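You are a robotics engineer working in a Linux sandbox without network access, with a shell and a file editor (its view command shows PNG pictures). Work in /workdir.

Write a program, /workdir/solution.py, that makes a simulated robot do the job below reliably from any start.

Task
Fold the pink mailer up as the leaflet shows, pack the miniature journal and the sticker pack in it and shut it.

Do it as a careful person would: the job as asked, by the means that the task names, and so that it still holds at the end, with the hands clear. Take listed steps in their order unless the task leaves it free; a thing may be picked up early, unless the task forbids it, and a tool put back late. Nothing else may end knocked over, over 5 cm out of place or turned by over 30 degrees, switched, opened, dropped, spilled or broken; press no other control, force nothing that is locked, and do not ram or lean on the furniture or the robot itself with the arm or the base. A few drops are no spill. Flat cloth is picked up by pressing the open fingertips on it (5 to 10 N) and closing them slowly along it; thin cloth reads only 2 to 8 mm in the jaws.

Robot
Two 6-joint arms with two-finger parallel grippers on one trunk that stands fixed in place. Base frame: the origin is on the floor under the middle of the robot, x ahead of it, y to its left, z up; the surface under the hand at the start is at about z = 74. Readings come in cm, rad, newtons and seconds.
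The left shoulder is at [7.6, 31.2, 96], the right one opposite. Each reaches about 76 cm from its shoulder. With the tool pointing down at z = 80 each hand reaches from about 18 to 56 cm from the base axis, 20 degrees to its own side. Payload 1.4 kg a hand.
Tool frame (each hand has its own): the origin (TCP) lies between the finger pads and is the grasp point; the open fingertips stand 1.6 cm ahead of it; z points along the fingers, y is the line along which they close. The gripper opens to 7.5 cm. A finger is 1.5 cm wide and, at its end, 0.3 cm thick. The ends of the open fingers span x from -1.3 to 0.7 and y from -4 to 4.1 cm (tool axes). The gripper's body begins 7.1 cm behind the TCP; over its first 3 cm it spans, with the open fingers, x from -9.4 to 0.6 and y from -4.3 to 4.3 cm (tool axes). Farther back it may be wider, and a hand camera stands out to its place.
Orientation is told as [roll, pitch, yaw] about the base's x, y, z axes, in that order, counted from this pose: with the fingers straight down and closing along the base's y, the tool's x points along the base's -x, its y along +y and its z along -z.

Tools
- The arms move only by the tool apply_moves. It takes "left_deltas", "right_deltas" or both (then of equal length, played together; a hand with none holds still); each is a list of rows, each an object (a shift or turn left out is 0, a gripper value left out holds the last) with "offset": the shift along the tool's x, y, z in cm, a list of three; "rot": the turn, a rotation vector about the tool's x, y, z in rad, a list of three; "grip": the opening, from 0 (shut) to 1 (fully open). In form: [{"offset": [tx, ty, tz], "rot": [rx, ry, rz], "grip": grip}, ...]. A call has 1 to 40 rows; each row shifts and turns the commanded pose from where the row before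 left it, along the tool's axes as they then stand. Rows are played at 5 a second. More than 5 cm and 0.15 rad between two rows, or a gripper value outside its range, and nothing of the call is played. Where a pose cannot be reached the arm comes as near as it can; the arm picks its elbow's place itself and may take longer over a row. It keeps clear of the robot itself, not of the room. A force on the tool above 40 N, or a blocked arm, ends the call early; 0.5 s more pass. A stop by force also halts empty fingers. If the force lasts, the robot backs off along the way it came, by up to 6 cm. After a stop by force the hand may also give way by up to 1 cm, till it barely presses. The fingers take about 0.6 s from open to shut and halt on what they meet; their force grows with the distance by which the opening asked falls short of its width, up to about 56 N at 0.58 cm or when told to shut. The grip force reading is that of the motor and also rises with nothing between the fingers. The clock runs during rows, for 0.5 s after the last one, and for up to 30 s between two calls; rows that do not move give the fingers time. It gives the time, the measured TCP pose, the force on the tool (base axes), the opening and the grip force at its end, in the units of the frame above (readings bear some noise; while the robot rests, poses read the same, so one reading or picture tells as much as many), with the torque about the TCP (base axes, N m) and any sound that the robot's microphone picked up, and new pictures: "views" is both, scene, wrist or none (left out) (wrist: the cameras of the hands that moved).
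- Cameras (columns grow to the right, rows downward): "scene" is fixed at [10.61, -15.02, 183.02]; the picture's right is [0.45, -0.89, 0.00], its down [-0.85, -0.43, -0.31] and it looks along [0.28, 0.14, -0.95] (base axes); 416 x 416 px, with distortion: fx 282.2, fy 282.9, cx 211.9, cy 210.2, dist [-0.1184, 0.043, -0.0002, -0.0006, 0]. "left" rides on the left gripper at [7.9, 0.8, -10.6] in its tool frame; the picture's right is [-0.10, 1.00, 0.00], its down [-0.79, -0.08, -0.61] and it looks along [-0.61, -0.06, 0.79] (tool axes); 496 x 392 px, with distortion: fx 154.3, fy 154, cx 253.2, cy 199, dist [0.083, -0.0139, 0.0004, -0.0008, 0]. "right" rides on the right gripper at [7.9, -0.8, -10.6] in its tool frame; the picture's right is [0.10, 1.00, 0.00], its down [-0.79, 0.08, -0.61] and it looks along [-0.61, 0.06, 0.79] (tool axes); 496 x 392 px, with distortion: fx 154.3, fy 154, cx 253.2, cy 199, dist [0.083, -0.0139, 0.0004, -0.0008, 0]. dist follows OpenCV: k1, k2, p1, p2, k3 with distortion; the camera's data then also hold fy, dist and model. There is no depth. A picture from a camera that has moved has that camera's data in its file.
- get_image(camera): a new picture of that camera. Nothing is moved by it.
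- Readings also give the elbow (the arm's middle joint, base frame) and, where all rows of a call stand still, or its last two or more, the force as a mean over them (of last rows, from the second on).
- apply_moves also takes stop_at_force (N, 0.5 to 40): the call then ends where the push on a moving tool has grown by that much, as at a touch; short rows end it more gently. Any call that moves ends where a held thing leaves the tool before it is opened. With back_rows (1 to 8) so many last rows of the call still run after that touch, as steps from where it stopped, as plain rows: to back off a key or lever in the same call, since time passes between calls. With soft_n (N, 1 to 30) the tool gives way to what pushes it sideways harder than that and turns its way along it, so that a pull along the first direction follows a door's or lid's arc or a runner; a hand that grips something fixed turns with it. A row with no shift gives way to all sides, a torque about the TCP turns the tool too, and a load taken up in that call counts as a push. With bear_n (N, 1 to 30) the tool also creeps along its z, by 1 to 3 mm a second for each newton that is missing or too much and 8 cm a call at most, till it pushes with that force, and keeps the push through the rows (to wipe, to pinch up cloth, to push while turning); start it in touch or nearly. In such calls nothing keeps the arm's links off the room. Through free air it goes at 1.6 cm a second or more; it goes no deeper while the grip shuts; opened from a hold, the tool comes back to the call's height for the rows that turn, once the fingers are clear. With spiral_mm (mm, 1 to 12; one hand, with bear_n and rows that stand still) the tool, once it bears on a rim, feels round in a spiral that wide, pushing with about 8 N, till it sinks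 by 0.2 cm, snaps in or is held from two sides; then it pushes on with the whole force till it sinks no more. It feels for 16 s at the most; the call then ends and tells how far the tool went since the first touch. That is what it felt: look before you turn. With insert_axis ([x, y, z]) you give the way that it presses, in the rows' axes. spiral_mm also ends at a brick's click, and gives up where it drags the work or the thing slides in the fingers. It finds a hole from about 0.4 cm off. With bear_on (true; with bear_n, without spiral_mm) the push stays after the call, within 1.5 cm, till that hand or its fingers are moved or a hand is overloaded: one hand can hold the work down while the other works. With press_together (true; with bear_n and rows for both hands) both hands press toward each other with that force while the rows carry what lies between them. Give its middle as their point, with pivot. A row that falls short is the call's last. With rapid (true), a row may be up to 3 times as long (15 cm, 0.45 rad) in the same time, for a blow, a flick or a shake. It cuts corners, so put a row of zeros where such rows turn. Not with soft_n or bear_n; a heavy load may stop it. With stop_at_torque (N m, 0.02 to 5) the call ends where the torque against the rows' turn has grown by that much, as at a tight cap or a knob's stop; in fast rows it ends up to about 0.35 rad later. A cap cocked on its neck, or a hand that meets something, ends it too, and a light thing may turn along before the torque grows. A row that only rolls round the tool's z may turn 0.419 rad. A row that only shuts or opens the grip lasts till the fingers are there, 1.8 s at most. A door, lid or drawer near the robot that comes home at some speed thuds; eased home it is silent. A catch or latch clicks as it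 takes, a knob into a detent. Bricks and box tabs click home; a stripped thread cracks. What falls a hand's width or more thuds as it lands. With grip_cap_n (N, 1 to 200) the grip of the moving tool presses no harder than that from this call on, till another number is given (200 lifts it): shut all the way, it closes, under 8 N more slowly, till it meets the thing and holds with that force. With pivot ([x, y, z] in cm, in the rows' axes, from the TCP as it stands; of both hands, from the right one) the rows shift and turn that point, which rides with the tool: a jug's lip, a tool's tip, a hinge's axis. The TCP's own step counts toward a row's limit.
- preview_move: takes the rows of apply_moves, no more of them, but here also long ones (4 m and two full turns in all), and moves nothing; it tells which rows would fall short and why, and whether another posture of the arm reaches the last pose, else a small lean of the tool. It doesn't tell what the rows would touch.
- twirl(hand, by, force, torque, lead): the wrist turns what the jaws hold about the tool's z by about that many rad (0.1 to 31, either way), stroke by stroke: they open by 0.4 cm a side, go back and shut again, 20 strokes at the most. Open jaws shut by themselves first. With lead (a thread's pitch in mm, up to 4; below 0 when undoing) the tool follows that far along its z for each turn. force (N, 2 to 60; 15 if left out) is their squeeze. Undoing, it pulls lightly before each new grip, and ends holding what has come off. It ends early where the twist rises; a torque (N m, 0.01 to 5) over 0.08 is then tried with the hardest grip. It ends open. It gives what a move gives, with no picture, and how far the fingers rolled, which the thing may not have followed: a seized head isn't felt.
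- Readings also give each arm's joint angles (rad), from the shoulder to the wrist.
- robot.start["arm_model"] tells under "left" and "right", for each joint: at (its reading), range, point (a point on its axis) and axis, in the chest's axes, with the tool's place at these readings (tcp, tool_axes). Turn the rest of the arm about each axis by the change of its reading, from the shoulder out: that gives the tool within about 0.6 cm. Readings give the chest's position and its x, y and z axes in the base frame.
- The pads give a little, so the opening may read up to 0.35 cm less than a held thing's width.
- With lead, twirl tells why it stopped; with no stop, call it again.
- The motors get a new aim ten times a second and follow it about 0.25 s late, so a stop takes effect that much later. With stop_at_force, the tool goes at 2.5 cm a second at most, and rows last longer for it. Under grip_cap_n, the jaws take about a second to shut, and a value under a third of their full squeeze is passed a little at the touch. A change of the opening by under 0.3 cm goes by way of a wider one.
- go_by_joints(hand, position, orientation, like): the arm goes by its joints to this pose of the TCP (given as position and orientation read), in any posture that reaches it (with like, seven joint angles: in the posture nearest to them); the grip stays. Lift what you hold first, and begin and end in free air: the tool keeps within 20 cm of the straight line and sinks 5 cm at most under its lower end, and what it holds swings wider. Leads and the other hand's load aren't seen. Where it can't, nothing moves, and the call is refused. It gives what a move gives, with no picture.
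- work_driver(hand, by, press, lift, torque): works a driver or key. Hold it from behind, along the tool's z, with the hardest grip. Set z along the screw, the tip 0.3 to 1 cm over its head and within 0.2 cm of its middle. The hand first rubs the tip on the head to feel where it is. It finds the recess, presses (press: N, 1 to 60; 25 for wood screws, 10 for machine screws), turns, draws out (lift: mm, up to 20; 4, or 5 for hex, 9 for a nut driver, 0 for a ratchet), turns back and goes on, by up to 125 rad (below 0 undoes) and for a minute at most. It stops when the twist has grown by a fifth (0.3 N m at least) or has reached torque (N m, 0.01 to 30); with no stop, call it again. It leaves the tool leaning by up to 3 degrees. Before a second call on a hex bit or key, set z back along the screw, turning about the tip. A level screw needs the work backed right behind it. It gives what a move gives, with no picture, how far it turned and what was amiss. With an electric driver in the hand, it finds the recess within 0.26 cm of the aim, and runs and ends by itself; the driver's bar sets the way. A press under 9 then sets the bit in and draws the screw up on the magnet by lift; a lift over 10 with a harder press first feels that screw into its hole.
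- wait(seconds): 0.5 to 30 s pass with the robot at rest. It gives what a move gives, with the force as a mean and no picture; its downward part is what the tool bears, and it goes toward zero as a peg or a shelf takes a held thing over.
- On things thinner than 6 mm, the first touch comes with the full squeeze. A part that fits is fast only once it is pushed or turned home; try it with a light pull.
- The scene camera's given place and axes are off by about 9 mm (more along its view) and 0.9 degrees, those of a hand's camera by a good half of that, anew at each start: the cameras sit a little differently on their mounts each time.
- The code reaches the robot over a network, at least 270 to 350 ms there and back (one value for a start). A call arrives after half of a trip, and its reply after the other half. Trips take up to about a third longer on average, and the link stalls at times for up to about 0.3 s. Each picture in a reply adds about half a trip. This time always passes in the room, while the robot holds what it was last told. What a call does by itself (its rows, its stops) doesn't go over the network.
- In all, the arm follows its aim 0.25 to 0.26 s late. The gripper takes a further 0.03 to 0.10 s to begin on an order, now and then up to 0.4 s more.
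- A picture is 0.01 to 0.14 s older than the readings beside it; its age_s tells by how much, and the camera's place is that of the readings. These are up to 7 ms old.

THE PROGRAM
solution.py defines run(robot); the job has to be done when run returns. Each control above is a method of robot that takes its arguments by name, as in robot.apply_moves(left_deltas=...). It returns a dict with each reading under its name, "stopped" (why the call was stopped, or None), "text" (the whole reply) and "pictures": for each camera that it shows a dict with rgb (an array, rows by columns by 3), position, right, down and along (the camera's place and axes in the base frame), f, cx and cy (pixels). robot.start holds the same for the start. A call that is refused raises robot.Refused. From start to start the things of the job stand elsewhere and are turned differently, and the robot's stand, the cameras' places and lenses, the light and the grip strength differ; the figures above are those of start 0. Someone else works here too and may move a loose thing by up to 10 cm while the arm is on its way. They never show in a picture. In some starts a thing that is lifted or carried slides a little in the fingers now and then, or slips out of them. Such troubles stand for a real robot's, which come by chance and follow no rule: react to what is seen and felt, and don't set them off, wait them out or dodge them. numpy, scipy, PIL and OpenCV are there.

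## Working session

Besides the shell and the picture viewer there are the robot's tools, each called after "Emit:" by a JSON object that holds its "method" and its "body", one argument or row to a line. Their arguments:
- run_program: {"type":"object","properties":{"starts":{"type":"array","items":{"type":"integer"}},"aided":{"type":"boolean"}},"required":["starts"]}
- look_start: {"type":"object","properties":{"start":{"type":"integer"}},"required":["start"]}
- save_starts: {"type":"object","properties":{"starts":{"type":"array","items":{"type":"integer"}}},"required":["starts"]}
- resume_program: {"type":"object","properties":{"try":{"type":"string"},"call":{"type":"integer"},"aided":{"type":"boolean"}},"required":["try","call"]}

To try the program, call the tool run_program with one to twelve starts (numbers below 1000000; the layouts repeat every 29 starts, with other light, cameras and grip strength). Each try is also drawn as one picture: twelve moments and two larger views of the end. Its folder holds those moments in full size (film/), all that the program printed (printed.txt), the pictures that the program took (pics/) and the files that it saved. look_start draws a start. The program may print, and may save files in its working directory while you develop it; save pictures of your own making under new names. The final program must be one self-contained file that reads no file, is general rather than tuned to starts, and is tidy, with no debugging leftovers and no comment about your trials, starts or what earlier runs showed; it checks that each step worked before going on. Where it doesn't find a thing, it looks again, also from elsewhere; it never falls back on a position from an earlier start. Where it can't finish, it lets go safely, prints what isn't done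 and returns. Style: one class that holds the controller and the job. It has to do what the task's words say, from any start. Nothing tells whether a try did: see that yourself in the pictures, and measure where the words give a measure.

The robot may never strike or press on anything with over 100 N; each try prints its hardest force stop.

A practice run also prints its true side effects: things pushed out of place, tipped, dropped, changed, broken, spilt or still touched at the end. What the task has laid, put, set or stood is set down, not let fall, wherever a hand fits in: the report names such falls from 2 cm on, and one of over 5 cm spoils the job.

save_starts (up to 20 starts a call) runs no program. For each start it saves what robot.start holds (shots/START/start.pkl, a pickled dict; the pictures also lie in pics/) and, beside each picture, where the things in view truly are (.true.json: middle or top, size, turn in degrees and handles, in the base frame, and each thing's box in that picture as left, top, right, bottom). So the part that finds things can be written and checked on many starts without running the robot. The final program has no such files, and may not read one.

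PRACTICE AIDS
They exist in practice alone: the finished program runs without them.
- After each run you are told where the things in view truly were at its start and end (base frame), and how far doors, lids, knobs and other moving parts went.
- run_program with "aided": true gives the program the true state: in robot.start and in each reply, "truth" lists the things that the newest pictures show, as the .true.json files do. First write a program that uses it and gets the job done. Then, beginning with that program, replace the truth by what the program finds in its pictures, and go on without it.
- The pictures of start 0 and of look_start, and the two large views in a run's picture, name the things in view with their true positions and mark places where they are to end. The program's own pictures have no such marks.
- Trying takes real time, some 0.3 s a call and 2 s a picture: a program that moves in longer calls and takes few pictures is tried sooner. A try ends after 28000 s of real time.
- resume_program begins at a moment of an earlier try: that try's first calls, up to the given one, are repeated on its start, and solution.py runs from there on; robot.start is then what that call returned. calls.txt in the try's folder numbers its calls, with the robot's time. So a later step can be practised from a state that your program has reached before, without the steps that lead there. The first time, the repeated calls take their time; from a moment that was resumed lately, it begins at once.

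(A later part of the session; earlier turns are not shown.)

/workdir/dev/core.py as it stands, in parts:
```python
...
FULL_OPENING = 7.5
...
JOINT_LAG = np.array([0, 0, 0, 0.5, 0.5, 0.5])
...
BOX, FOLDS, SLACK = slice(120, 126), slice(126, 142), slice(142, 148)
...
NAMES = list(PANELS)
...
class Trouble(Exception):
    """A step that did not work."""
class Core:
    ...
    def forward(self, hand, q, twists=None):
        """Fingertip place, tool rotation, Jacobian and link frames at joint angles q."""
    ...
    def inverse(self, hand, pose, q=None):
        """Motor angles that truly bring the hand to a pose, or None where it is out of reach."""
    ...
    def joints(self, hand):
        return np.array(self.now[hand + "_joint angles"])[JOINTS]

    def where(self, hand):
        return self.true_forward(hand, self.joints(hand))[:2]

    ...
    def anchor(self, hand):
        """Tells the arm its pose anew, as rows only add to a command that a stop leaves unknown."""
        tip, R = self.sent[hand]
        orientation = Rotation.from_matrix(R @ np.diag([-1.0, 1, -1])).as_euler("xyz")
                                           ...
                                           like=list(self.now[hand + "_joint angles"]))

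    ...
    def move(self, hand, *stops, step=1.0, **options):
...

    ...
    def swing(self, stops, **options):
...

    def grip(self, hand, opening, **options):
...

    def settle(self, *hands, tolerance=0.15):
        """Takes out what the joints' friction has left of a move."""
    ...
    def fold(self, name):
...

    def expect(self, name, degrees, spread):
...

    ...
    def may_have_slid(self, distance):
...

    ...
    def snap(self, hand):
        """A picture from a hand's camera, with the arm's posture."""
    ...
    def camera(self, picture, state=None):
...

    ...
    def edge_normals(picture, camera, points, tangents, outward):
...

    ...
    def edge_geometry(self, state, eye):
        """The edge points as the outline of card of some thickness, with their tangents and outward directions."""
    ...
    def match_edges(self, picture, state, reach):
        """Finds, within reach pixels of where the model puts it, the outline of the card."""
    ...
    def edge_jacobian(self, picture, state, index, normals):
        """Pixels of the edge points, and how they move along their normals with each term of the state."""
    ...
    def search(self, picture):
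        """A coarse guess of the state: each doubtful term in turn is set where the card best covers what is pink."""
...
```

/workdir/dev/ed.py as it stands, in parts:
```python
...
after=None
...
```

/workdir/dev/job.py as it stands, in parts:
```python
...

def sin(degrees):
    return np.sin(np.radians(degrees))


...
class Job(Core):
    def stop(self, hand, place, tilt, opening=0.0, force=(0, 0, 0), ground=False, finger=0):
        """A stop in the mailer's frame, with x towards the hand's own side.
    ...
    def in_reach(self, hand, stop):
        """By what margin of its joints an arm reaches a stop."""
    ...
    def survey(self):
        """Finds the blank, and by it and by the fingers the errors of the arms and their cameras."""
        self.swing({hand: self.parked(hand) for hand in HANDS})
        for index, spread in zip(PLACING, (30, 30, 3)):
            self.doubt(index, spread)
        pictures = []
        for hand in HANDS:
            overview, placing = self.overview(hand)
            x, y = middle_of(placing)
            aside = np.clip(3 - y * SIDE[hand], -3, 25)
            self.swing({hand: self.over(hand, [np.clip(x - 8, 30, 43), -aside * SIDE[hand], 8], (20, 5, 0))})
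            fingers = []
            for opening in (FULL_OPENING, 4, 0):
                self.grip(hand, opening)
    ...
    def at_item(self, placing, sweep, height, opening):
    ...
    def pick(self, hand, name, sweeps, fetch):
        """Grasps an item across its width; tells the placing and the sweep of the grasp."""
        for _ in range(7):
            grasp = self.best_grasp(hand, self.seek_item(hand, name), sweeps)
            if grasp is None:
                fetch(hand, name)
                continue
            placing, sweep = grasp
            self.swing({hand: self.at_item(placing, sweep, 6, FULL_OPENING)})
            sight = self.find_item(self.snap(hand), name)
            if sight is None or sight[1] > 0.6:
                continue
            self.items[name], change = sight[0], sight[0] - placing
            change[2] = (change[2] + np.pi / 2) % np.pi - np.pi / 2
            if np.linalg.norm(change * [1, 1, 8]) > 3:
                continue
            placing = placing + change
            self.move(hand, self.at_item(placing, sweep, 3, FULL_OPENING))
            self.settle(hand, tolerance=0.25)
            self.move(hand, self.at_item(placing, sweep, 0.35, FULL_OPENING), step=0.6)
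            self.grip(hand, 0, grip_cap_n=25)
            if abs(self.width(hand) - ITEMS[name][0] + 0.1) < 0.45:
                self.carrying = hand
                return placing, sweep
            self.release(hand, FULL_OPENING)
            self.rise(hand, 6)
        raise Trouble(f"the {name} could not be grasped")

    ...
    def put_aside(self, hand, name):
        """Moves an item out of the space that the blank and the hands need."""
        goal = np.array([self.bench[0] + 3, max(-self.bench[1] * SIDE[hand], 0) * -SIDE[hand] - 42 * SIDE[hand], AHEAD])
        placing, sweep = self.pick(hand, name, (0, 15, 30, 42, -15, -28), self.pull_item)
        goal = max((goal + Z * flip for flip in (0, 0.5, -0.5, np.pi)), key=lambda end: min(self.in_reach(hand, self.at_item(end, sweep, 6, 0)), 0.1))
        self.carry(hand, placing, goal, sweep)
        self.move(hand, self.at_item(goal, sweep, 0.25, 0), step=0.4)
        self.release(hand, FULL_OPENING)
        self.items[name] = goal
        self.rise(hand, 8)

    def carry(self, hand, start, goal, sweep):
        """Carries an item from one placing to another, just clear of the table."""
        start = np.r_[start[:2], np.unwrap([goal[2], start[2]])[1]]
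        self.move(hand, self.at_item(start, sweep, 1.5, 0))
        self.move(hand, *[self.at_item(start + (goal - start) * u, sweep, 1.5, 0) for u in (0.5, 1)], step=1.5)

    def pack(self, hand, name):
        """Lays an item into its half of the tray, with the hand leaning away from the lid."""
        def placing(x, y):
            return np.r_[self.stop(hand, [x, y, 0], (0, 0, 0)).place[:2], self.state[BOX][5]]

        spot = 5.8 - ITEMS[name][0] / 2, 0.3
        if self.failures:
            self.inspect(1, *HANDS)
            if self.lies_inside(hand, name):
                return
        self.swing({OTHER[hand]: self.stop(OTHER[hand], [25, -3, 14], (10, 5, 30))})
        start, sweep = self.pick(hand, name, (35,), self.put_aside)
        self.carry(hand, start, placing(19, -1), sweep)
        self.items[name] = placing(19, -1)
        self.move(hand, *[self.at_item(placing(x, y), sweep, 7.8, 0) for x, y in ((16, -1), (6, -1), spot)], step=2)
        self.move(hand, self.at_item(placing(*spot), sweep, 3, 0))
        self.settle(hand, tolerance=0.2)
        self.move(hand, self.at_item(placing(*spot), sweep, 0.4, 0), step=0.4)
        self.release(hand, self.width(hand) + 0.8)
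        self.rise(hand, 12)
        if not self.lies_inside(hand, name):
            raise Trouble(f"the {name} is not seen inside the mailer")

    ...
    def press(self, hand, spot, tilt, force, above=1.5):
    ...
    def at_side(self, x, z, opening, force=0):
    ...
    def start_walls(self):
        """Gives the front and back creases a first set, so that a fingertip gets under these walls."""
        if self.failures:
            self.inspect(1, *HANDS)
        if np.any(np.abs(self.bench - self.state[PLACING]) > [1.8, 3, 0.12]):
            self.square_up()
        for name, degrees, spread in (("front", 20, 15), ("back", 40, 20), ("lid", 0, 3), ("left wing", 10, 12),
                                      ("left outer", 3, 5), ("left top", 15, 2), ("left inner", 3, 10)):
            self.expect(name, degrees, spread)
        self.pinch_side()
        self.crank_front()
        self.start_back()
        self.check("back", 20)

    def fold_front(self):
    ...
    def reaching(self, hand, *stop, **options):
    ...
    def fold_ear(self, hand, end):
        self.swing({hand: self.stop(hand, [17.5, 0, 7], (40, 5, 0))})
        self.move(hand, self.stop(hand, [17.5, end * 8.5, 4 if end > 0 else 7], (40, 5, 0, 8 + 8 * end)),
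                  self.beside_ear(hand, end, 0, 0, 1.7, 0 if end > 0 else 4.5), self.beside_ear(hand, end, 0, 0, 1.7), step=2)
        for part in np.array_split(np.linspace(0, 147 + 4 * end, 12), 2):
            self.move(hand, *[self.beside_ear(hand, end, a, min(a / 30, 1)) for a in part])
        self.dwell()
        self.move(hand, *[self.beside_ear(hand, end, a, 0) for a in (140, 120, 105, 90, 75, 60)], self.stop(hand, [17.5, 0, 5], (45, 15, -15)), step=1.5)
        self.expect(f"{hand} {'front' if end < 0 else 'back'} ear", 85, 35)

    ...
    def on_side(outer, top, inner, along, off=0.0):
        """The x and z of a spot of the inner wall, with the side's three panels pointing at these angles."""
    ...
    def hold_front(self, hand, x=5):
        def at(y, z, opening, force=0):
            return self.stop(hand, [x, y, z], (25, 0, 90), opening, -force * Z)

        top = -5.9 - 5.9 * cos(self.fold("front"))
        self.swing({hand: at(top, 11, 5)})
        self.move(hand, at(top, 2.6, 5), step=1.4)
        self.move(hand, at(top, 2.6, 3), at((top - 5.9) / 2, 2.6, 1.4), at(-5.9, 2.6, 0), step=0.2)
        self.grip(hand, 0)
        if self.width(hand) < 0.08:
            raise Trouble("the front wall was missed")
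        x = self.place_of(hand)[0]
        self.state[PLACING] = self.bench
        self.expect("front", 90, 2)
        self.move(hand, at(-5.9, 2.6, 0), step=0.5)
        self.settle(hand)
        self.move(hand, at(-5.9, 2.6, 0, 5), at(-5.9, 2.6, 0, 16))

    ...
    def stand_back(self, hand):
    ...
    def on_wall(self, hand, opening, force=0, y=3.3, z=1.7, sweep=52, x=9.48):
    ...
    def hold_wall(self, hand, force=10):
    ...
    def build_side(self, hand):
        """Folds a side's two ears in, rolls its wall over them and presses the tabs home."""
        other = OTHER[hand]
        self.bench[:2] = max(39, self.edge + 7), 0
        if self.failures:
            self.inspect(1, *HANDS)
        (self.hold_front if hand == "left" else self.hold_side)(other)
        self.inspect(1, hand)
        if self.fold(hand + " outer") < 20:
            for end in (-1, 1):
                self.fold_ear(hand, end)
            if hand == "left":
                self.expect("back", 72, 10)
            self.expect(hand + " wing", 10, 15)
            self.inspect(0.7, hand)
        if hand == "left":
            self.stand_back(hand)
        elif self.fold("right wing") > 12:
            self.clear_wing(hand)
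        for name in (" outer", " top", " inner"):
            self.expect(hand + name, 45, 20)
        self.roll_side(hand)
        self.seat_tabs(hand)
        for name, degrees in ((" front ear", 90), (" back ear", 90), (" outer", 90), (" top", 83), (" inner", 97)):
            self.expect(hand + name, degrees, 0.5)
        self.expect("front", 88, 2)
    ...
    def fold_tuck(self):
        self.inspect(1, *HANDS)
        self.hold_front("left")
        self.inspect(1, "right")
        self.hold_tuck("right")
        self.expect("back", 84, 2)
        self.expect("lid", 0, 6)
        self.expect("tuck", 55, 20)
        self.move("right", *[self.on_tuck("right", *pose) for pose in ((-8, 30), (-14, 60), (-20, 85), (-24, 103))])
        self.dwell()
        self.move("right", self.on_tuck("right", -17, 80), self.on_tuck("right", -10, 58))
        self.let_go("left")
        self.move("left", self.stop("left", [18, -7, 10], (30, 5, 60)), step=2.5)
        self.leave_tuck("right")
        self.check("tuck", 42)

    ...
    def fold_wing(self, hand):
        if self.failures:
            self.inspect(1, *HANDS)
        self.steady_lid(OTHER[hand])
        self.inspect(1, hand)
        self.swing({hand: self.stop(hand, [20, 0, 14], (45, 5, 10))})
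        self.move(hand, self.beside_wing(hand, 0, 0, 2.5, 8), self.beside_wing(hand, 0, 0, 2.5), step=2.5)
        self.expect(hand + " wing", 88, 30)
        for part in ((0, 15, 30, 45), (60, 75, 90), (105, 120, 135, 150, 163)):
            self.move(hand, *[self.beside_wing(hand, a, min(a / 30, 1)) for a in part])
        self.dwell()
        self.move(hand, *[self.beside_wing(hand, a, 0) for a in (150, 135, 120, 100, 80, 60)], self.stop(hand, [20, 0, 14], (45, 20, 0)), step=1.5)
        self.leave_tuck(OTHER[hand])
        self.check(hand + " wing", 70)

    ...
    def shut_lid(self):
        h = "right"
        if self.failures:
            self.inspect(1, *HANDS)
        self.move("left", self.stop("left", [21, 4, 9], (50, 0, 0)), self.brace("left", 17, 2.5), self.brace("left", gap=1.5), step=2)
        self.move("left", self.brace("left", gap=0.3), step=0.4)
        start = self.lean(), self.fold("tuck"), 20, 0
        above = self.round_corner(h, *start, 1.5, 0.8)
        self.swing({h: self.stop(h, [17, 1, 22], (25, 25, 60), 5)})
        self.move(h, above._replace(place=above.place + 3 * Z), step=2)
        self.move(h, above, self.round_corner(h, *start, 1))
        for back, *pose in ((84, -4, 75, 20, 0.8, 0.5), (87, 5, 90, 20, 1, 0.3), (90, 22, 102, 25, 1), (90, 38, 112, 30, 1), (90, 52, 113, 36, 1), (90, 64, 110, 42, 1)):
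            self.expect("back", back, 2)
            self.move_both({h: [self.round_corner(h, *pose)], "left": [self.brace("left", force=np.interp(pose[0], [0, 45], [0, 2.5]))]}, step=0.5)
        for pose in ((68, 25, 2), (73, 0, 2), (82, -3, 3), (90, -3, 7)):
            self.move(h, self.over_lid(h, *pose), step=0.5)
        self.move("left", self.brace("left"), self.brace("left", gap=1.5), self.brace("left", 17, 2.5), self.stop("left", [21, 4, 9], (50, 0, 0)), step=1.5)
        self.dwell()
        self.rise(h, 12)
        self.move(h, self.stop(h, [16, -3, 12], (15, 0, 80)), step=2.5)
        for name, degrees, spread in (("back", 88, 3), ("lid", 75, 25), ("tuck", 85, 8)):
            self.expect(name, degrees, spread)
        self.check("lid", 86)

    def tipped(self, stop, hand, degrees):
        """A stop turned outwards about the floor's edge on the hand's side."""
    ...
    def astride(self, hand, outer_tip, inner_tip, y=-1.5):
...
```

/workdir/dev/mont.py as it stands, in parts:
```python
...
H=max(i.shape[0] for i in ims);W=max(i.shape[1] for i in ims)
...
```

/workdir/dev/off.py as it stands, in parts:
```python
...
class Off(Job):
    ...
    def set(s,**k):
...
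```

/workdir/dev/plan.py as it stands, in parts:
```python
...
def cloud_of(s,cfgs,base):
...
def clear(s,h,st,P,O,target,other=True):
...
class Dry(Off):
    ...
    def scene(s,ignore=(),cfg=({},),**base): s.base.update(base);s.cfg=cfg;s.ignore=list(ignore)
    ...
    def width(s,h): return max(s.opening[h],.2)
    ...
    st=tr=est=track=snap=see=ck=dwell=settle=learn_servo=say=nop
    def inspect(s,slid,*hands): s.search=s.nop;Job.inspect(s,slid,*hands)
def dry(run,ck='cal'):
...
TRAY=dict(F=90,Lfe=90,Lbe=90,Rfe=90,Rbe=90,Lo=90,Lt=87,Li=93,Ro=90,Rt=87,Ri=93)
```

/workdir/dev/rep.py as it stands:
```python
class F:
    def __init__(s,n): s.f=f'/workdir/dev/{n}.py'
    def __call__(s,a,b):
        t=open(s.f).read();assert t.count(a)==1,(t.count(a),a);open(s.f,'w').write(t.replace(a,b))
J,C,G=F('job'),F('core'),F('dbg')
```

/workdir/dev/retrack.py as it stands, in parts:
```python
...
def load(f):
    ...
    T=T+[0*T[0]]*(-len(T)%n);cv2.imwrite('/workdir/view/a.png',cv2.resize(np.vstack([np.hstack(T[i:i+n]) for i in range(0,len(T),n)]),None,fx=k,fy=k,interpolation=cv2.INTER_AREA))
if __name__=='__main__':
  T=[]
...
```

```bash
cd /workdir/dev; cat > obs.py <<'E'
import sys;sys.path.insert(0,'/workdir/dev')
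from plan import *
def spreads(s,h,st,names,base):
    q=s.inverse(h,st,READY)
    if q is None or s.in_reach(h,st)<0: return None
    s.state[FOLDS]=0;s.set(**base)
    p=dict(s.robot.start['pictures'][h]);p.update(hand=h,q=q,heading=np.zeros(6),width=st.opening)
    idx=s.match_edges(p,s.state,3)[3]
    if len(idx)<12: return None
    cam=s.camera(p);_,P,T,O=s.edge_geometry(s.state,cam[0]);N=s.edge_normals(p,cam,P,T,O)[1][idx]
    ray=P[idx]-cam[0];hit=cam[0]+ray*((74-cam[0][2])/np.minimum(ray[:,2],-1e-3))[:,None];tab=(hit[:,0]<85)&(abs(hit[:,1])<60)&(hit[:,0]>25)
    k=PLACING+[FOLDS.start+NAMES.index(n)-1 for n in names];H=s.edge_jacobian(p,s.state,idx,N)[1][:,k]*np.where(tab,1,.6)[:,None]
    pr=np.r_[1,1,.1,np.radians(list(names.values()))];return np.degrees(np.sqrt(np.diag(np.linalg.inv(H.T@H/1.44+np.diag(1/pr**2)))))[3:],len(idx)
def best(s,h,names,base,G,w,n=6):
    out=[];P,O=cloud_of(s,[{}],base);s.seed=A(READY)
    for g in itertools.product(*G):
        st=s.stop(h,g[:3],g[3:]);r=spreads(s,h,st,names,base)
        if r and clear(s,h,st,P,O,[],False)[0]>2.5: out.append((r[0]@w,g,r))
    for o in sorted(out,key=lambda o:o[0])[:n]: print(o[1],o[2])
if __name__=='__main__':
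    s=Dry(39,0)
    N={'back':3,'lid':6,'tuck':20,'left wing':30,'right wing':30};B=dict(TRAY,B=84,tuck=58,Lw=95,Rw=95)
    print(spreads(s,'left',s.stop('left',[15,-3,12],(20,10,0)),N,B))
    best(s,'left',N,B,[(15,19),(-8,-3),(12,18),(10,30),(0,25),(0,40,75,110)],[0,1,1,1,.5])
    N={'front':3,'back':8,'left front ear':35,'left back ear':35};B=dict(F=90,B=80,Lfe=80,Lbe=90)
    best(s,'left',N,B,[(15,22),(-8,-3,3),(6,12),(10,40),(0,25),(0,40,75)],[0,0,1,1],4)
    for a in (70,55,40): print(a,spreads(s,'left',s.stop('left',[19,0,12],(10,0,75)),N,dict(B,Lfe=a,Lbe=a)))
    N={'front':3,'back':3,'lid':25};B=dict(TRAY,B=89,lid=90,tuck=88,Lw=95,Rw=95)
    print(spreads(s,'left',s.stop('left',[19,0,12],(10,0,75)),N,B))
    best(s,'left',N,B,[(15,19),(-8,-3,3),(6,12),(10,30,45),(0,25),(0,40,75,110)],[0,0,1],4)
E
python3 obs.py; cd ..; python3 dev/mont.py view/a.png 2 0.55 runs/087_start1/ov/040[56]*.jpg; grep -A1 TROUBLE runs/087_start1/log.txt | tail -1
```

```text
(array([ 1.27,  2.02,  1.05, 30.  ,  2.09]), 235)
(15, -3, 18, 30, 0, 110) (array([ 0.43,  0.61,  0.82, 19.34,  5.47]), 321)
(15, -3, 12, 10, 0, 110) (array([ 0.49,  0.65,  1.34, 14.24, 20.69]), 161)
(19, -3, 18, 30, 0, 110) (array([ 0.49,  0.71,  1.  , 23.15,  6.79]), 323)
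(15, -3, 12, 30, 0, 110) (array([ 0.43,  0.67,  2.91, 22.77,  9.82]), 233)
(15, -8, 18, 10, 0, 110) (array([ 0.47,  0.67,  0.77, 30.  ,  2.87]), 313)
(19, -3, 18, 10, 0, 0) (array([ 0.85,  1.36,  0.9 , 30.  ,  1.27]), 304)
(22, 3, 6, 40, 25, 75) (array([ 0.89,  0.49,  7.96, 12.79]), 165)
(22, 3, 6, 40, 0, 75) (array([ 0.89,  1.34,  8.77, 35.  ]), 161)
(22, 3, 6, 40, 25, 40) (array([ 0.43,  0.5 ,  8.79, 35.  ]), 204)
(15, 3, 6, 40, 25, 40) (array([ 0.31,  0.59, 11.59, 35.  ]), 187)
70 (array([ 0.63,  0.43, 35.  , 35.  ]), 139)
55 (array([ 0.63,  0.43, 35.  , 35.  ]), 139)
40 (array([ 0.63,  0.43, 27.79, 27.93]), 141)
(array([0.66, 0.76, 2.21]), 129)
(19, 3, 12, 30, 25, 0) (array([0.39, 0.21, 0.21]), 330)
(15, 3, 6, 10, 25, 40) (array([0.48, 0.27, 0.21]), 257)
(15, 3, 12, 45, 25, 0) (array([0.47, 0.25, 0.22]), 312)
(19, 3, 12, 45, 25, 0) (array([0.49, 0.25, 0.22]), 344)
[406]  TRUE M(37.0 0.3 0.1 -88.0 0.0) J(38.0 4.0 1.2 -90.0 0.0) P(37.6 -3.3 1.1 93.0 0.0) lid=91 Lfe=90 Lbe=90 Lo=90 Lt=80 Li=99 Lw=96 Rfe=90 Rbe=90 Ro=90 Rt=83 Rw=96
```

View /workdir/view/a.png

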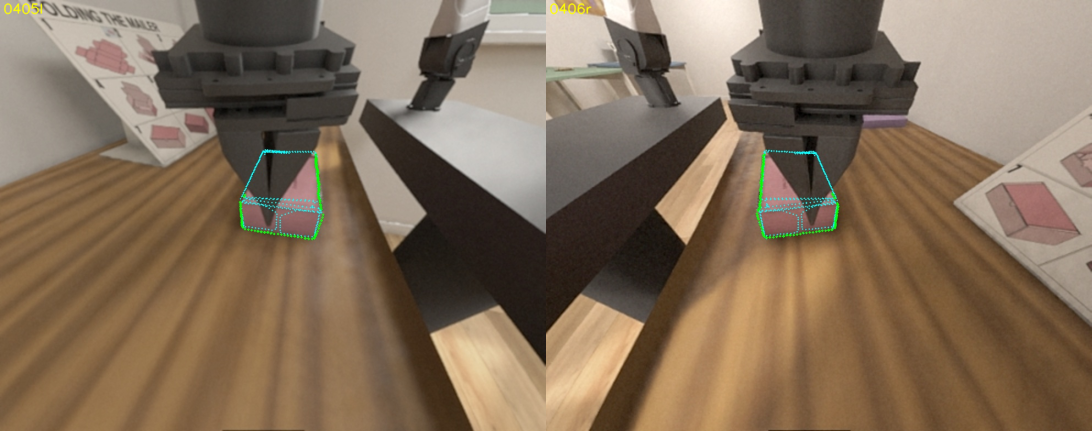

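```bash
cd /workdir; python3 dev/ed.py core <<'E'
    def play(self, tracks, resumes=3, **options):
        """Plays rows of (motor angles, opening, force) for one or both hands."""
        count, done = max(map(len, tracks.values())), 0
        while done < count or any(self.behind[hand] for hand in tracks):
            rows, first = {hand + "_deltas": [] for hand in tracks}, done
            for _ in range(40):
                if done < count or any(self.behind[hand] for hand in tracks):
                    for hand, track in tracks.items():
                        this, following = track[min(done, len(track) - 1)], track[min(done + 1, len(track) - 1)]
                        rows[hand + "_deltas"].append(self.row(hand, this[0] + JOINT_LAG * (following[0] - this[0]), *this[1:]))
                    done += 1
            self.now = self.robot.apply_moves(**rows, **options)
            self.sounds += re.findall("click|thud", str(self.now.get("heard")))
            reason = self.now["stopped"] or "".join(f"{key}: {value}" for key, value in self.now.items() if "out of reach" in key)
            if reason:
                return self.play(self.rows_left(tracks, first, reason, resumes), resumes - 1, **options)

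    def rows_left(self, tracks, first, reason, resumes):
        """What remains to play after a stop that did no harm: card leaving open jaws, or a jolt of a resting hand."""
        resting = {hand: [(self.aim[hand], self.opening[hand], self.force[hand] * share) for share in (0, 0.3, 0.7, 1)]
                   for hand in HANDS if hand not in tracks}
        for hand in HANDS if self.now["stopped"] else tracks:
            self.aim[hand], self.behind[hand], self.force[hand] = self.joints(hand), False, np.zeros(3)
            self.sent[hand] = self.forward(hand, self.aim[hand])[:2]
        stop = re.search(r"stopped in row (\d+) \((\w+) hand", reason)
        if not (stop and resumes and stop[2] != self.carrying and ("left the tool" in reason or stop[2] in resting)):
            for hand in resting if self.now["stopped"] else tracks:
                self.anchor(hand)
            raise Trouble(f"a move ended early ({reason})")
        rests = {hand: track[min(first + int(stop[1]), len(track)) - 1:] for hand, track in tracks.items()}
        return {hand: rest[:1] * 3 + rest for hand, rest in rests.items()} | resting

#> expect
    def spread(self, name):
        return np.degrees(np.sqrt(abs(self.cov[FOLDS, FOLDS].diagonal()[NAMES.index(name) - 1])))
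E
python3 dev/ed.py job <<'E'
    def inspect(self, slid, *hands, view=SIDE_VIEW):
        """Looks at the mailer with these hands' cameras, to learn its placing and its folds anew."""
        for doubt, (x, y, z, *tilt) in ((slid, view), (4, HIGH_VIEW), (6, SIDE_VIEW)):
            self.swing({hand: self.reaching(hand, [x, y, z], tilt) for hand in hands})
            self.may_have_slid(doubt)
            if max([self.glance(hand) for hand in hands]) > 0.6:
                return
        raise Trouble("the mailer does not look as it should")

    def glance(self, hand):
        picture = self.snap(hand)
        return self.track(picture, guess=self.search(picture))

    def check(self, name, least, view=SIDE_VIEW):
        """Looks whether a panel stands at some angle at least."""
        self.inspect(1.5, *HANDS, view=view)
        if self.fold(name) - self.spread(name) < least:
            raise Trouble(f"the {name} panel seems to stand at only {self.fold(name):.0f} degrees")

    def scoop_side(self, hand, y, lean):
        """Trails a fingertip over the table against the side's edge and carries it up by friction, till a crease gives."""
        def at(x, z, inward=0.0, down=0.0):
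            return self.stop(hand, [x, y, z], (lean - z, 0, 0), 6, [-inward, 0, -down], True, 1)

        self.move(hand, at(22.9, 2), step=2.5)
        self.move(hand, at(22.9, 0.35), at(22.9, 0.05), at(22.9, 0, 0, 1.5))
        self.move(hand, at(22.15, 0, 4, 1.5), at(22.15, 0, 6, 1), step=0.25)
        self.move(hand, at(22.15, 0, 6), at(22.15, 0.4, 6), at(22, 1.6, 6.5, 0.5), at(21.6, 3.1, 7, 1.1), at(21, 4.5, 7.5, 1.8), at(20, 5.6, 7.5, 3))
        self.move(hand, at(20, 6), at(24, 6), step=2)

    def side_is_lifted(self):
        self.move("left", self.at_side(25, 5, 3), step=2)
        for name, degrees, spread in (("left outer", 0, 4), ("left top", 12, 10), ("left inner", 4, 5)):
            self.expect(name, degrees, spread)
        self.may_have_slid(0.3)
        self.glance("left")
        return self.on_side(*np.cumsum([self.fold("left " + name) for name in ("outer", "top", "inner")]), 5.75)[1] > 1.3

    def pinch_side(self):
        """Lifts the blank's left end off the table and takes it between the fingers."""
        self.swing({"left": self.stop("left", [25, 0, 7], (15, 0, 0), 6), "right": self.stop("right", [3, 0, 9], (35, 0, 0))})
        self.press("right", [2, 0], (35, 0, 0), [-3, 0, -16])
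        scoops, lifted = [(0, 6), (0.5, 8), (-0.5, 4), (0, 11)] * 2, self.failures and self.side_is_lifted()
        while scoops and not lifted:
            self.scoop_side("left", *scoops.pop(0))
            lifted = self.side_is_lifted()
        if lifted:
            self.move("left", *[self.at_side(*at) for at in ((23.8, 0.55, 3), (20.1, 0.55, 3), (19.6, 2, 3), (19.4, 3, 1.5), (19.4, 3, 0))])
            self.grip("left", 0)
        if not lifted or self.width("left") < 0.08:
            raise Trouble("the blank's edge could not be lifted off the table")

    def rolling(self, hand, angles, along, outer_tip=None, force=0.8):
        tip = self.on_side(*angles, along, 0.2)
        stop = self.astride(hand, tip + [0.0057, -0.0082] if outer_tip is None else outer_tip, tip)
        push = force * np.array([-max(sin(angles[2]), 0), 0, cos(angles[2])])
        return stop._replace(force=self.stop(hand, 0 * Z, (0, 0, 0), 0, push).force)

    def roll_side(self, hand):
        """Raises a side from below, then opens the jaws over it so that one finger turns the inner wall down."""
        def at(x, z):
            return self.stop(hand, [x, -1.5, z], (55, 0, 0, 20), ground=True)

        if hand == "right":
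            self.move("left", self.hold_wall("left", 2), self.tipped(self.hold_wall("left", 2), "left", 7))
        self.move(hand, at(24, 6), at(23.5, 0.2), step=2.5)
        self.move(hand, at(20.6, 0.2), at(19.5, 0.7))
        if hand == "right":
            self.move("left", self.hold_wall("left", 2), self.hold_wall("left", 14))
        if hand == "left" or self.failures:
            self.move(hand, at(15.4, 0.4))
        for row in (LIFT_CREASED if hand == "left" or self.failures else LIFT_STRAIGHT) + ROLL[:2]:
            self.move(hand, self.rolling(hand, *row), step=0.6)
        self.move(hand, *[self.rolling(hand, *row) for row in ROLL[2:]], step=0.6)

    def seat_tabs(self, hand):
        """Squeezes the rolled wall, then presses its top with the gripper's rail till the tabs click into their slots."""
        self.sounds = []
        self.move(hand, self.on_wall(hand, 4, 0, -1.2, 2.8, 28, 8.3), self.on_wall(hand, 3.6, 0, 3.6, 2.1, x=8.5), step=0.6)
        self.move(hand, self.on_wall(hand, 2.2, 0, 3.6, 2, x=9), self.on_wall(hand, 1, 0, 3.5, 2.4), step=0.15)
        self.grip(hand, 0)
        if self.width(hand) < 0.6:
            raise Trouble(f"the {hand} wall did not roll over")
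        for force in (14, 14, 17, 17, 20, 22):
            self.move(hand, self.on_wall(hand, 1.4, force / 2), self.on_wall(hand, 1.6, force))
            self.grip(hand, 0)
            self.grip(hand, 0, grip_cap_n=3)
            self.grip(hand, 1.6, grip_cap_n=200)
            if "click" in self.sounds:
                return self.move(hand, self.on_wall(hand, 1.6), self.on_wall(hand, 1.6, 0, 0, 2.5, 30), step=0.4)
        raise Trouble(f"the {hand} wall's tabs did not click home")
E
cd dev; python3 - <<'E'
from rep import *
import re
s=open(J.f).read();s=re.sub(r'    ROLL = \[.*?\]\n\n','',s,flags=re.S);open(J.f,'w').write(s)
J('''

def sin(degrees):''','''SIDE_VIEW, HIGH_VIEW, EAR_VIEW, LID_VIEW = (19, 0, 12, 10, 0, 75), (19, -3, 18, 10, 0, 0), (22, 3, 6.5, 40, 25, 75), (19, 1, 12, 30, 25, 0)

# Rows for rolling a side: where its three panels point, how far along the inner wall the inner fingertip lies,
# the x and z of the outer fingertip, and the push. A side whose top crease has been bent must be lifted by its outer wall.
LIFT_STRAIGHT = [((20, 45, 45), 2.6), ((45, 74, 79), 2.9), ((70, 101, 107), 3.2, (13.2, 6.8)), ((86, 118, 125), 3.8, (11.7, 6.1))]
LIFT_CREASED = [((a, a, a), -1.3, None, 2) for a in (25, 45, 65, 86)] + [((86, 100, 110), 0, (10.9, 5.6)), ((86, 122, 132), 3.8, (10.8, 5.5))]
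ROLL = [((88, 146, 156), 4.3, (10.8, 5), 1.5), ((88, 170, 185), 4.3, (10.6, 4.3), 2.5), ((88, 175, 200), 4.3, (10.4, 4), 3),
        ((88, 175, 215), 4.3, (10.3, 3.3), 3), ((89, 175, 228), 4.3, (10.2, 2.8), 3)]


def sin(degrees):''')
J('''            self.move(hand, self.at_item(placing, sweep, 0.35, FULL_OPENING), step=0.6)
''','''            self.move(hand, self.at_item(placing, sweep, -0.8, FULL_OPENING), step=0.5)
            table = self.where(hand)[0][2] - self.at_item(placing, sweep, 0, 0).place[2]
            self.move(hand, self.at_item(placing, sweep, table + 0.15, FULL_OPENING))
''')
J('self.at_item(goal, sweep, 0.25, 0)','self.at_item(goal, sweep, -0.2, 0)')
J('placing(*spot), sweep, 0.4','placing(*spot), sweep, 0.1')
J('self.at_item(start, sweep, 1.5, 0)','self.at_item(start, sweep, 1.7, 0)')
J('* u, sweep, 1.5, 0)','* u, sweep, 1.7, 0)')
J('''        self.settle(hand)
        self.move(hand, at(-5.9''','''        self.move(hand, at(-5.9''')
J('''        if self.fold(hand + " outer") < 20:
            for end in (-1, 1):
                self.fold_ear(hand, end)
            if hand == "left":
                self.expect("back", 72, 10)
            self.expect(hand + " wing", 10, 15)
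            self.inspect(0.7, hand)
''','''        for end, name in ((-1, " front ear"), (1, " back ear")):
            if self.fold(hand + name) < 45:
                self.fold_ear(hand, end)
        if hand == "left":
            self.expect("back", 72, 10)
        self.expect(hand + " wing", 10, 15)
        self.inspect(0.7, hand, view=EAR_VIEW)
''')
J('''        if hand == "left":
            self.stand_back(hand)''','''        if hand == "left" and not self.fold("left outer") > 20:
            self.stand_back(hand)''')
J("'back'} ear\", 85, 35)","'back'} ear\", 85, 15)")
J('self.check("tuck", 42)','self.check("tuck", 42, HIGH_VIEW)')
J('self.check(hand + " wing", 70)','self.check(hand + " wing", 80, HIGH_VIEW)')
J('self.check("lid", 86)','self.check("lid", 82, LID_VIEW)')
J('''        self.inspect(1, *HANDS)
        self.hold_front("left")
        self.inspect(1, "right")
''','''        self.inspect(1, *HANDS)
        self.hold_front("left")
        self.inspect(1, "right", view=HIGH_VIEW)
''')
J('''        if self.failures:
            self.inspect(1, *HANDS)
        self.steady_lid''','''        if self.failures:
            self.inspect(1, *HANDS, view=HIGH_VIEW)
        self.steady_lid''')
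J('''        for name, degrees, spread in (("front", 20, 15), ("back", 40, 20), ("lid", 0, 3), ("left wing", 10, 12),
                                      ("left outer", 3, 5), ("left top", 15, 2), ("left inner", 3, 10)):
            self.expect(name, degrees, spread)
        self.pinch_side()
''','''        self.pinch_side()
        for name, degrees, spread in (("front", 20, 15), ("back", 40, 20), ("lid", 0, 3), ("left wing", 10, 12),
                                      ("left outer", 3, 5), ("left top", 15, 2), ("left inner", 3, 10)):
            self.expect(name, degrees, spread)
''')
F('plan')('def inspect(s,slid,*hands): s.search=s.nop;Job.inspect(s,slid,*hands)','search=nop')
E
cat > /tmp/d2.py <<'E'
import sys;sys.path.insert(0,'/workdir/dev')
from plan import *
s=dry('080_start22','survey');s.failures=0;s.below=.8;s.side_is_lifted=lambda:[Job.side_is_lifted(s)]
s.scene(NAMES[1:]);s.start_walls()
s.width=lambda h:.9
s.grip=lambda *a,**k:s.sounds.append('click')
s.swing({h:s.stop(h,[19,0,12],(10,0,75)) for h in HANDS})
for h in HANDS:
    s.scene([n for n in NAMES if 'ear' in n or 'outer' in n or 'inner' in n or 'top' in n]+['front'],B=88,F=90,Lw=14);s.build_side(h)
E
python3 /tmp/d2.py 2>&1 | cut -c1-200 | tail; python3 lint.py; grep -h "CK back" ../runs/087*/log.txt | cut -c1-20
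```

```text
added rows_left
added spread
added glance
added side_is_lifted
== 080_start22 [39.    2.   -1.57]
<module>:9/build_side:679/fold_ear:557 l left wing:body -0.2 @[-6.1  4.3  3.3]
<module>:9/build_side:685/stand_back:600 l left wing:fing -0.4 @[-6.   6.4 13. ]
<module>:9/build_side:690/roll_side:616 l table 0.7 @[-23.5  -1.5   0.5]
<module>:9/build_side:690/roll_side:624 l other 0.2 @[-8.2 -1.5  2.9]
<module>:9/build_side:691/seat_tabs:632 l other -0.4 @[-8.5  3.6  2.1]
<module>:9/build_side:679/fold_ear:557 r right wing:body 0.0 @[6.1 4.3 3.3]
<module>:9/build_side:690/roll_side:616 r table 0.7 @[23.5 -1.5  0.5]
[182] CK back t 435.
[191] CK back t 444.
[200] CK back t 480.
[213] CK back t 497.
```

```bash
cd /workdir; dev/X 087_start22 back ,away <<'E'
def exp(s): go(s,'sideL')
E
```

```text
(no output)
```

Emit:
{"method": "resume_program", "body": {
  "try": "087_start22",
  "call": 200,
  "aided": true
}}

```text
start 22: the program ran to its end; ended at 1230 s after 290 calls; force stops 2, the hardest at 40 N; side effects: none; picture: runs/088_start22/film.png
truly, at the start (base frame, cm): pink mailer middle [35.2, -16.9, 74.1], turned -53.0 degrees; miniature journal middle [39.7, 18.7, 74.9], turned -74.0 degrees; pink mailer inside top [35.5, -16.6, 74.3], turned -53.0 degrees; sticker pack middle [28.0, -37.6, 74.8], turned -175.0 degrees; pink mailer left wall top middle [25.6, -4.0, 74.1], turned to 0.0 degrees (shut 90.0, open 0.0); pink mailer left inner wall middle [23.7, -1.4, 74.1], turned to 0.0 degrees (shut 90.0, open 0.0); pink mailer left outer wall middle [27.6, -6.6, 74.1], turned to -0.0 degrees (shut 90.0, open 0.0); pink mailer left back ear middle [35.0, -2.0, 74.1], turned to 0.0 degrees (shut 90.0, open 0.0);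 pink mailer left front ear middle [21.0, -12.4, 74.1], turned to -0.0 degrees (shut 90.0, open 0.0); pink mailer front wall middle [28.1, -22.2, 74.1], turned to 0.0 degrees (shut 90.0, open 0.0); pink mailer left lid wing middle [42.9, 2.4, 74.1], turned to 0.0 degrees (shut 90.0, open 0.0); pink mailer right front ear middle [35.4, -31.8, 74.1], turned to -0.0 degrees (shut 90.0, open 0.0); pink mailer back wall middle [42.3, -11.6, 74.1], turned to -0.0 degrees (shut 90.0, open 0.0); pink mailer right outer wall middle [42.8, -27.2, 74.1], turned to -0.0 degrees (shut 90.0, open 0.0); pink mailer right wall top middle [44.8, -29.8, 74.1], turned to 0.0 degrees (shut 90.0, open 0.0); pink mailer lid middle [49.3, -6.4, 74.1], turned to -0.0 degrees (shut 90.0, open 0.0)
truly, at the end (base frame, cm): pink mailer left wall top middle [37.8, 9.7, 80.1], turned to 82.8 degrees (shut 90.0, open 0.0); pink mailer left outer wall middle [37.8, 10.0, 77.1], turned to 89.6 degrees (shut 90.0, open 0.0); pink mailer right wall top middle [38.1, -9.3, 80.1], turned to 88.4 degrees (shut 90.0, open 0.0); pink mailer left inner wall middle [37.8, 9.3, 77.2], turned to 96.5 degrees (shut 90.0, open 0.0); pink mailer right outer wall middle [38.1, -9.7, 77.1], turned to 89.5 degrees (shut 90.0, open 0.0); pink mailer right inner wall middle [38.1, -9.0, 77.2], turned to 90.9 degrees (shut 90.0, open 0.0); pink mailer right lid wing middle [38.2, -8.4, 77.6], turned to 93.8 degrees (shut 90.0, open 0.0); leaflet middle [65.6, -42.4, 87.3], turned -106.0 degrees
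truly, parts that move: pink mailer left wall top turns from 90 (shut) to 0 (open) degrees: 0 at the start, 0 to 86.9 on the way, 82.8 at the end; pink mailer left inner wall turns from 90 (shut) to 0 (open) degrees: 0 at the start, 0 to 111.2 on the way, 96.5 at the end; pink mailer left outer wall turns from 90 (shut) to 0 (open) degrees: -0 at the start, -0 to 90.4 on the way, 89.6 at the end; pink mailer left back ear turns from 90 (shut) to 0 (open) degrees: 0 at the start, -10.4 to 161.2 on the way, 89.5 at the end; pink mailer left front ear turns from 90 (shut) to 0 (open) degrees: -0 at the start, -13.4 to 137.9 on the way, 89.5 at the end; pink mailer front wall turns from 90 (shut) to 0 (open) degrees: 0 at the start, 0 to 141.2 on the way, 88.9 at the end; pink mailer left lid wing turns from 90 (shut) to 0 (open) degrees: 0 at the start, 0 to 167.5 on the way, 98.8 at the end; pink mailer right front ear turns from 90 (shut) to 0 (open) degrees: -0 at the start, -13.4 to 137.2 on the way, 89.5 at the end
Trouble: a move ended early (stopped in row 4 (left hand): the force on the tool passed its limit at 40 N (the readings are from after the stop); the commanded pose is now the measured one).
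Trouble: a move ended early (stopped in row 5 (left hand): the force on the tool passed its limit at 40 N (the readings are from after the stop); the commanded pose is now the measured one).
```

```bash
cd /workdir; dev/S "TROUBLE|EXC|END|BADLOOK|CK (sideR|shut)" 200; dev/R 088_start22 BEGIN "CK sideL\|TROUBLE" "hold_front|fold_ear|dwell|stand_back|let_go"
```

```text
== 088_start22
[228] TROUBLE a move ended early (stopped in row 4 (left hand): the force on the tool passed its limit at 40 N (the readings are from after the stop); the commanded pose is now the measured one) ['bui
[254] TROUBLE a move ended early (stopped in row 5 (left hand): the force on the tool passed its limit at 40 N (the readings are from after the stop); the commanded pose is now the measured one) ['bui
[354] CK sideR t 869.5 real 372 M(39.1 0.0 0.1 -89.0 0.0) J(42.4 43.4 0.9 -88.0 0.0) P(41.6 -42.3 0.8 -90.0 0.0) Lt=83 Li=96 Lw=14
[447] BADLOOK {'tuck': 57.7}
[466] BADLOOK {'tuck': 57.7}
[488] CK shut t 1220.1 real 647 M(37.9 0.2 0.1 -89.0 0.0) J(38.3 4.1 1.2 -89.0 0.0) P(38.4 -2.9 1.1 -89.0 0.0) B=90 lid=92 Lt=83 Li=96 Lw=99 Rw=94
[490] END t 1230.0 real 651 07:39:30
[0] BEGIN 07:28:39
[208] track glance:757 l 0.86 (39.4 0.3 -0.0 -88.6) F=90~1 B=82~0 lid=2~1 Lo=2~1 Lt=15~2 Li=7~2 Lw=15~1
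[222] track glance:757 l 0.64 (39.1 0.3 -0.0 -89.2) F=90~1 B=67~1 lid=2~1 Lfe=81~10~12 Lo=3~1 Lt=15~2 Li=7~2 Lw=15~2
[226] roll_side:616 L(-23.5 -1.7 0.5)
[227] TEXT stopped in row 4 (left hand): the force on the tool passed its limit at 40 N (the readings are from after the stop); the commanded pose is 
[228] roll_side:617 L(-21.6 -1.9 0.8) f(2 1 -1)
[228] TROUBLE a move ended early (stopped in row 4 (left hand): the force on the tool passed its limit at 40 N (the readings are from after the stop);
```

```bash
cd /workdir; dev/R 088_start22 "^.228. TROU" "CK sideR" "hold_front|fold_ear|dwell|stand_back|let_go|TEXT|back_off|release|step_aside|hold_side|seat_tabs:64[01]" | cut -c1-140; python3 - <<'E'
import pickle
C=pickle.load(open('/workdir/runs/088_start22/calls.pkl','rb'))
for i in (25,26,51,52): o=C[i][2];print(i+201,o['time'],o.get('left_contact_force'),o.get('left_torque'),o['left_position'],o['left_joint angles'])
print(C[26][1])
E
```

```text
[228] TROUBLE a move ended early (stopped in row 4 (left hand): the force on the tool passed its limit at 40 N (the readings are from after 
[228]  TRUE M(38.7 -0.2 0.1 -91.0 0.0) J(42.4 43.4 0.9 -88.0 0.0) P(41.6 -42.3 0.8 -90.0 0.0) F=90 B=82 Lfe=80 Lbe=95 Lt=23 Li=3
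[237] track glance:757 l 0.68 (38.6 -0.1 -0.0 -91.4) F=90~1 B=68~1 lid=2~1 Lfe=81~10~12 Lo=5~2 Lt=6~13 Li=10~13 Lw=14~2
[238] track glance:757 r 0.74 (38.9 0.0 -0.0 -90.5) F=89~0 B=70~1 lid=2~1 Lfe=80~10~12 Lo=5~2 Lt=7~13 Li=11~13 Lw=11~2
[246] track glance:757 l 0.7 (38.8 0.2 -0.0 -90.5) F=94~1 B=70~1 lid=2~1 Lfe=80~10~12 Lo=5~2 Lt=7~12 Li=11~12 Lw=10~2
[248] track glance:757 l 0.62 (38.9 0.9 -0.0 -90.1) F=94~1 B=77~2 lid=2~1 Lfe=80~10 Lbe=85~8 Lo=4~1 Lt=11~11 Li=8~12 Lw=7~4
[252] roll_side:616 L(-23.8 -1.8 0.5) e(-0.3 -0.3 -0.0) f(3 2 -1)
[254] roll_side:617 L(-21.6 -1.3 0.4)
[254] TROUBLE a move ended early (stopped in row 5 (left hand): the force on the tool passed its limit at 40 N (the readings are from after 
[254]  TRUE M(38.8 0.0 0.1 -90.0 0.0) J(42.4 43.4 0.9 -88.0 0.0) P(41.6 -42.3 0.8 -90.0 0.0) F=91 B=82 Lfe=80 Lbe=95 Lt=23 Li=3
[263] track glance:757 l 0.82 (38.5 0.5 -0.0 -91.2) F=93~1 B=76~1 lid=2~1 Lfe=80~10~8 Lo=3~2 Lt=9~13 Li=13~13 Lw=20~2
[264] track glance:757 r 0.94 (38.8 0.4 -0.0 -90.0) F=91~0 B=79~1 lid=2~1 Lfe=80~10~7 Lo=3~2 Lt=13~13 Li=10~13 Lw=15~1
[272] track glance:757 l 0.83 (39.0 0.5 -0.0 -90.0) F=92~1 B=79~1 lid=2~1 Lfe=80~10~7 Lo=3~1 Lt=10~12 Li=12~12 Lw=15~1
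[274] track glance:757 l 0.51 (38.9 0.8 -0.0 -89.9) F=92~1 B=78~3 lid=2~1 Lfe=81~8~7 Lo=3~1 Lt=13~10 Li=9~11 Lw=3~6
[276] track glance:757 l 0.73 (38.8 0.3 -0.0 -90.2) F=92~1 B=79~1 lid=2~1 Lfe=82~8~6 Lo=3~1 Lt=13~10 Li=9~10 Lw=4~3
[280] roll_side:616 L(-23.5 -1.6 0.8) e(0.0 -0.1 0.3)
[281] roll_side:617 L(-19.6 -1.5 1.3) f(2 1 -2) | Lt=28
[282] roll_side:621 L(-16.8 -1.0 0.7) e(-1.4 0.5 -0.0) f(11 3 -5) | Lt=47 Li=8
[283] roll_side:623 L(-15.4 -1.2 2.1) e(-0.8 0.3 -0.0) f(7 2 -1) | Lo=24 Lt=29 Li=5
[284] roll_side:623 L(-13.9 -1.1 4.1) e(-0.2 0.4 0.4) f(4 1 0) | Lo=49 Lt=23
[285] roll_side:623 L(-12.3 -1.3 5.2) e(-0.1 0.2 0.4) f(4 1 -1) | M(38.8 -0.1 0.3 -91.0 2.0) Lo=70
[286] roll_side:623 L(-10.5 -1.5 5.7) e(-0.1 -0.0 0.4) f(5 2 -3) | M(38.8 -0.1 0.2 -91.0 0.0)
[287] roll_side:623 L(-10.9 -1.4 6.2) e(-0.3 0.1 0.0) f(4 1 -1) w1.25/0.1 |
[288] roll_side:623 L(-9.0 -1.6 7.8) e(0.1 -0.1 0.3) f(2 1 -3) w5.22/0.1 | Lt=34
[289] roll_side:623 L(-8.2 -1.6 7.0) e(-0.0 -0.1 0.3) f(3 2 -5) w6.21/0.1 | Lt=54 Li=12
[290] roll_side:623 L(-7.8 -1.6 5.3) f(0 0 -3) w5.83/0.2 | Lt=77 Li=22
[291] roll_side:624 L(-8.0 -1.4 3.2) e(0.2 0.1 0.3) f(0 0 -3) w4.00/1.3 | Li=63
[292] seat_tabs:632 L(-8.4 3.1 2.1) e(0.1 -0.5 0.0) f(0 2 -2) w3.62/1.1 | Lt=87
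[293] seat_tabs:633 L(-9.3 3.4 2.4) w1.07/3.7 | Lt=69 Li=109
[294] seat_tabs:634 L(-9.3 3.3 2.4) w0.87/38.0
[295] seat_tabs:638 L(-9.4 2.6 1.5) e(0.1 -0.7 -0.2) f(-1 0 -12) w1.57/1.3 | Li=103
[296] seat_tabs:639 L(-9.5 2.6 1.6) e(0.0 -0.7 -0.1) f(-1 -1 -11) w0.84/51.2 | Li=110
[299] seat_tabs:643 L(-9.5 0.0 2.7) w1.62/0.0
[305] track glance:757 l 0.75 (39.3 0.4 -0.0 -89.3) F=89~1 B=86~1 lid=3~1 Lw=8~2
[306] track glance:757 r 0.97 (39.0 0.3 -0.0 -91.1) F=93~1 B=84~1 lid=3~1 Lw=13~1
[306] CK sideL t 741.7
[314] track glance:757 r 0.95 (39.3 0.0 -0.0 -90.9) F=93~0 B=83~0 lid=3~1 Lw=13~1
[328] track glance:757 r 0.85 (39.0 0.2 -0.0 -89.9) F=93~0 B=83~0 lid=3~1 Lw=13~1 Rfe=85~15 Rbe=85~15 Rw=10~15
[329] roll_side:615 L(-10.0 -0.0 2.6) f(0 0 -3) w0.87/51.2 | M(38.7 0.0 1.0 -91.0 5.0)
[330] roll_side:616 R(23.4 -1.7 0.6)
[331] roll_side:617 R(19.7 -1.5 1.0) f(-2 0 -1) | Ro=4 Rt=3
[332] roll_side:619 L(-9.9 -0.3 2.4) e(-0.4 -0.3 -0.1) f(0 0 -13) w0.87/50.4 | M(38.7 0.0 0.1 -91.0 0.0) Ro=12 Rt=7 Ri=6
[333] roll_side:623 R(18.0 -1.1 4.4) e(0.2 0.4 0.1) | Ro=21 Rt=15 Ri=14
[334] roll_side:623 R(15.0 -1.3 7.5) | Ro=54 Rt=6 Ri=5
[335] roll_side:623 R(12.0 -1.7 8.1) w3.42/0.0 | Ro=83
[336] roll_side:623 R(10.1 -1.7 7.7) e(0.3 -0.2 -0.2) f(-2 1 -1) w5.31/0.2 | Rt=20 Ri=13
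[337] roll_side:623 R(8.2 -1.4 7.0) e(0.0 0.1 0.4) f(-2 1 -4) w6.18/0.0 | Rt=54
[338] roll_side:623 R(7.7 -1.3 5.2) f(0 0 -2) w5.77/0.1 | Rt=86
[339] roll_side:624 R(8.0 -1.3 3.1) f(0 0 -3) w3.77/1.2 | Rt=92 Ri=49
[340] seat_tabs:632 R(8.3 3.4 2.2) w3.57/0.9 | M(39.0 0.0 0.1 -89.0 0.0) Ri=61
[341] seat_tabs:633 R(9.3 3.7 2.3) f(1 -3 3) w1.07/5.0 | Rt=69 Ri=109
[342] seat_tabs:634 R(9.3 3.7 2.3) f(1 -3 3) w0.87/51.3 | Ri=112
[343] seat_tabs:638 R(9.1 3.0 1.5) e(-0.4 -0.3 -0.2) f(1 -1 -11) w1.62/0.8 | Ri=104
[344] seat_tabs:639 R(9.3 3.0 1.5) f(1 -1 -11) w0.87/51.5 | Ri=109
[347] seat_tabs:643 R(9.4 0.2 2.5) w1.65/0.0 | F=88
[353] track glance:757 l 0.98 (39.4 0.5 -0.0 -87.7) F=90~1 B=84~1 lid=3~1 Lw=13~1 Rw=10~15
[354] track glance:757 r 0.95 (39.3 0.4 -0.0 -88.3) F=91~1 B=84~1 lid=3~1 Lw=14~1 Rw=0~2
[354] CK sideR t 869.5
226 567.3 [-2.0, 0.8, 4.1] [-0.08, 0.03, -0.06] [37.01, 24.54, 75.59] [-0.297, 0.742, 0.0, 2.258, -0.056, 0.548, 0.044]
227 568.9 [-1.2, -2.7, 0.3] [-0.12, -0.01, 0.02] [36.97, 22.61, 75.96] [-0.243, 0.733, 0.0, 2.304, -0.178, 0.534, 0.15]
252 628.2 [-2.8, 1.7, 5.8] [-0.01, 0.02, -0.04] [37.09, 25.41, 75.59] [-0.319, 0.747, 0.0, 2.218, 0.033, 0.557, -0.01]
253 630.0 [-1.9, -2.9, -0.3] [0.07, -0.04, 0.09] [37.59, 23.25, 75.6] [-0.246, 0.73, 0.0, 2.279, -0.143, 0.578, 0.124]
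{'left_deltas': [{'offset': [-0.58, -1.08, 0.5], 'rot': [-0.001, -0.028, 0.018], 'grip': 0.0}, {'offset': [-0.2, -1.0, 0.52], 'rot': [0.003, -0.01, 0.018], 'grip': 0.0}, {'offset': [0.61, -0.57, 0.7], 'rot': [0.002, 0.01, -0.003], 'grip': 0.0}, {'offset': [0.14, -0.52, 0.31], 'rot': [0.0, 0.001, 0.0], 'grip': 0.0}, {'offset': [0.36, -0.5, 0.27], 'rot': [0.002, 0.008, 0.004], 'grip': 0.0}]}
```

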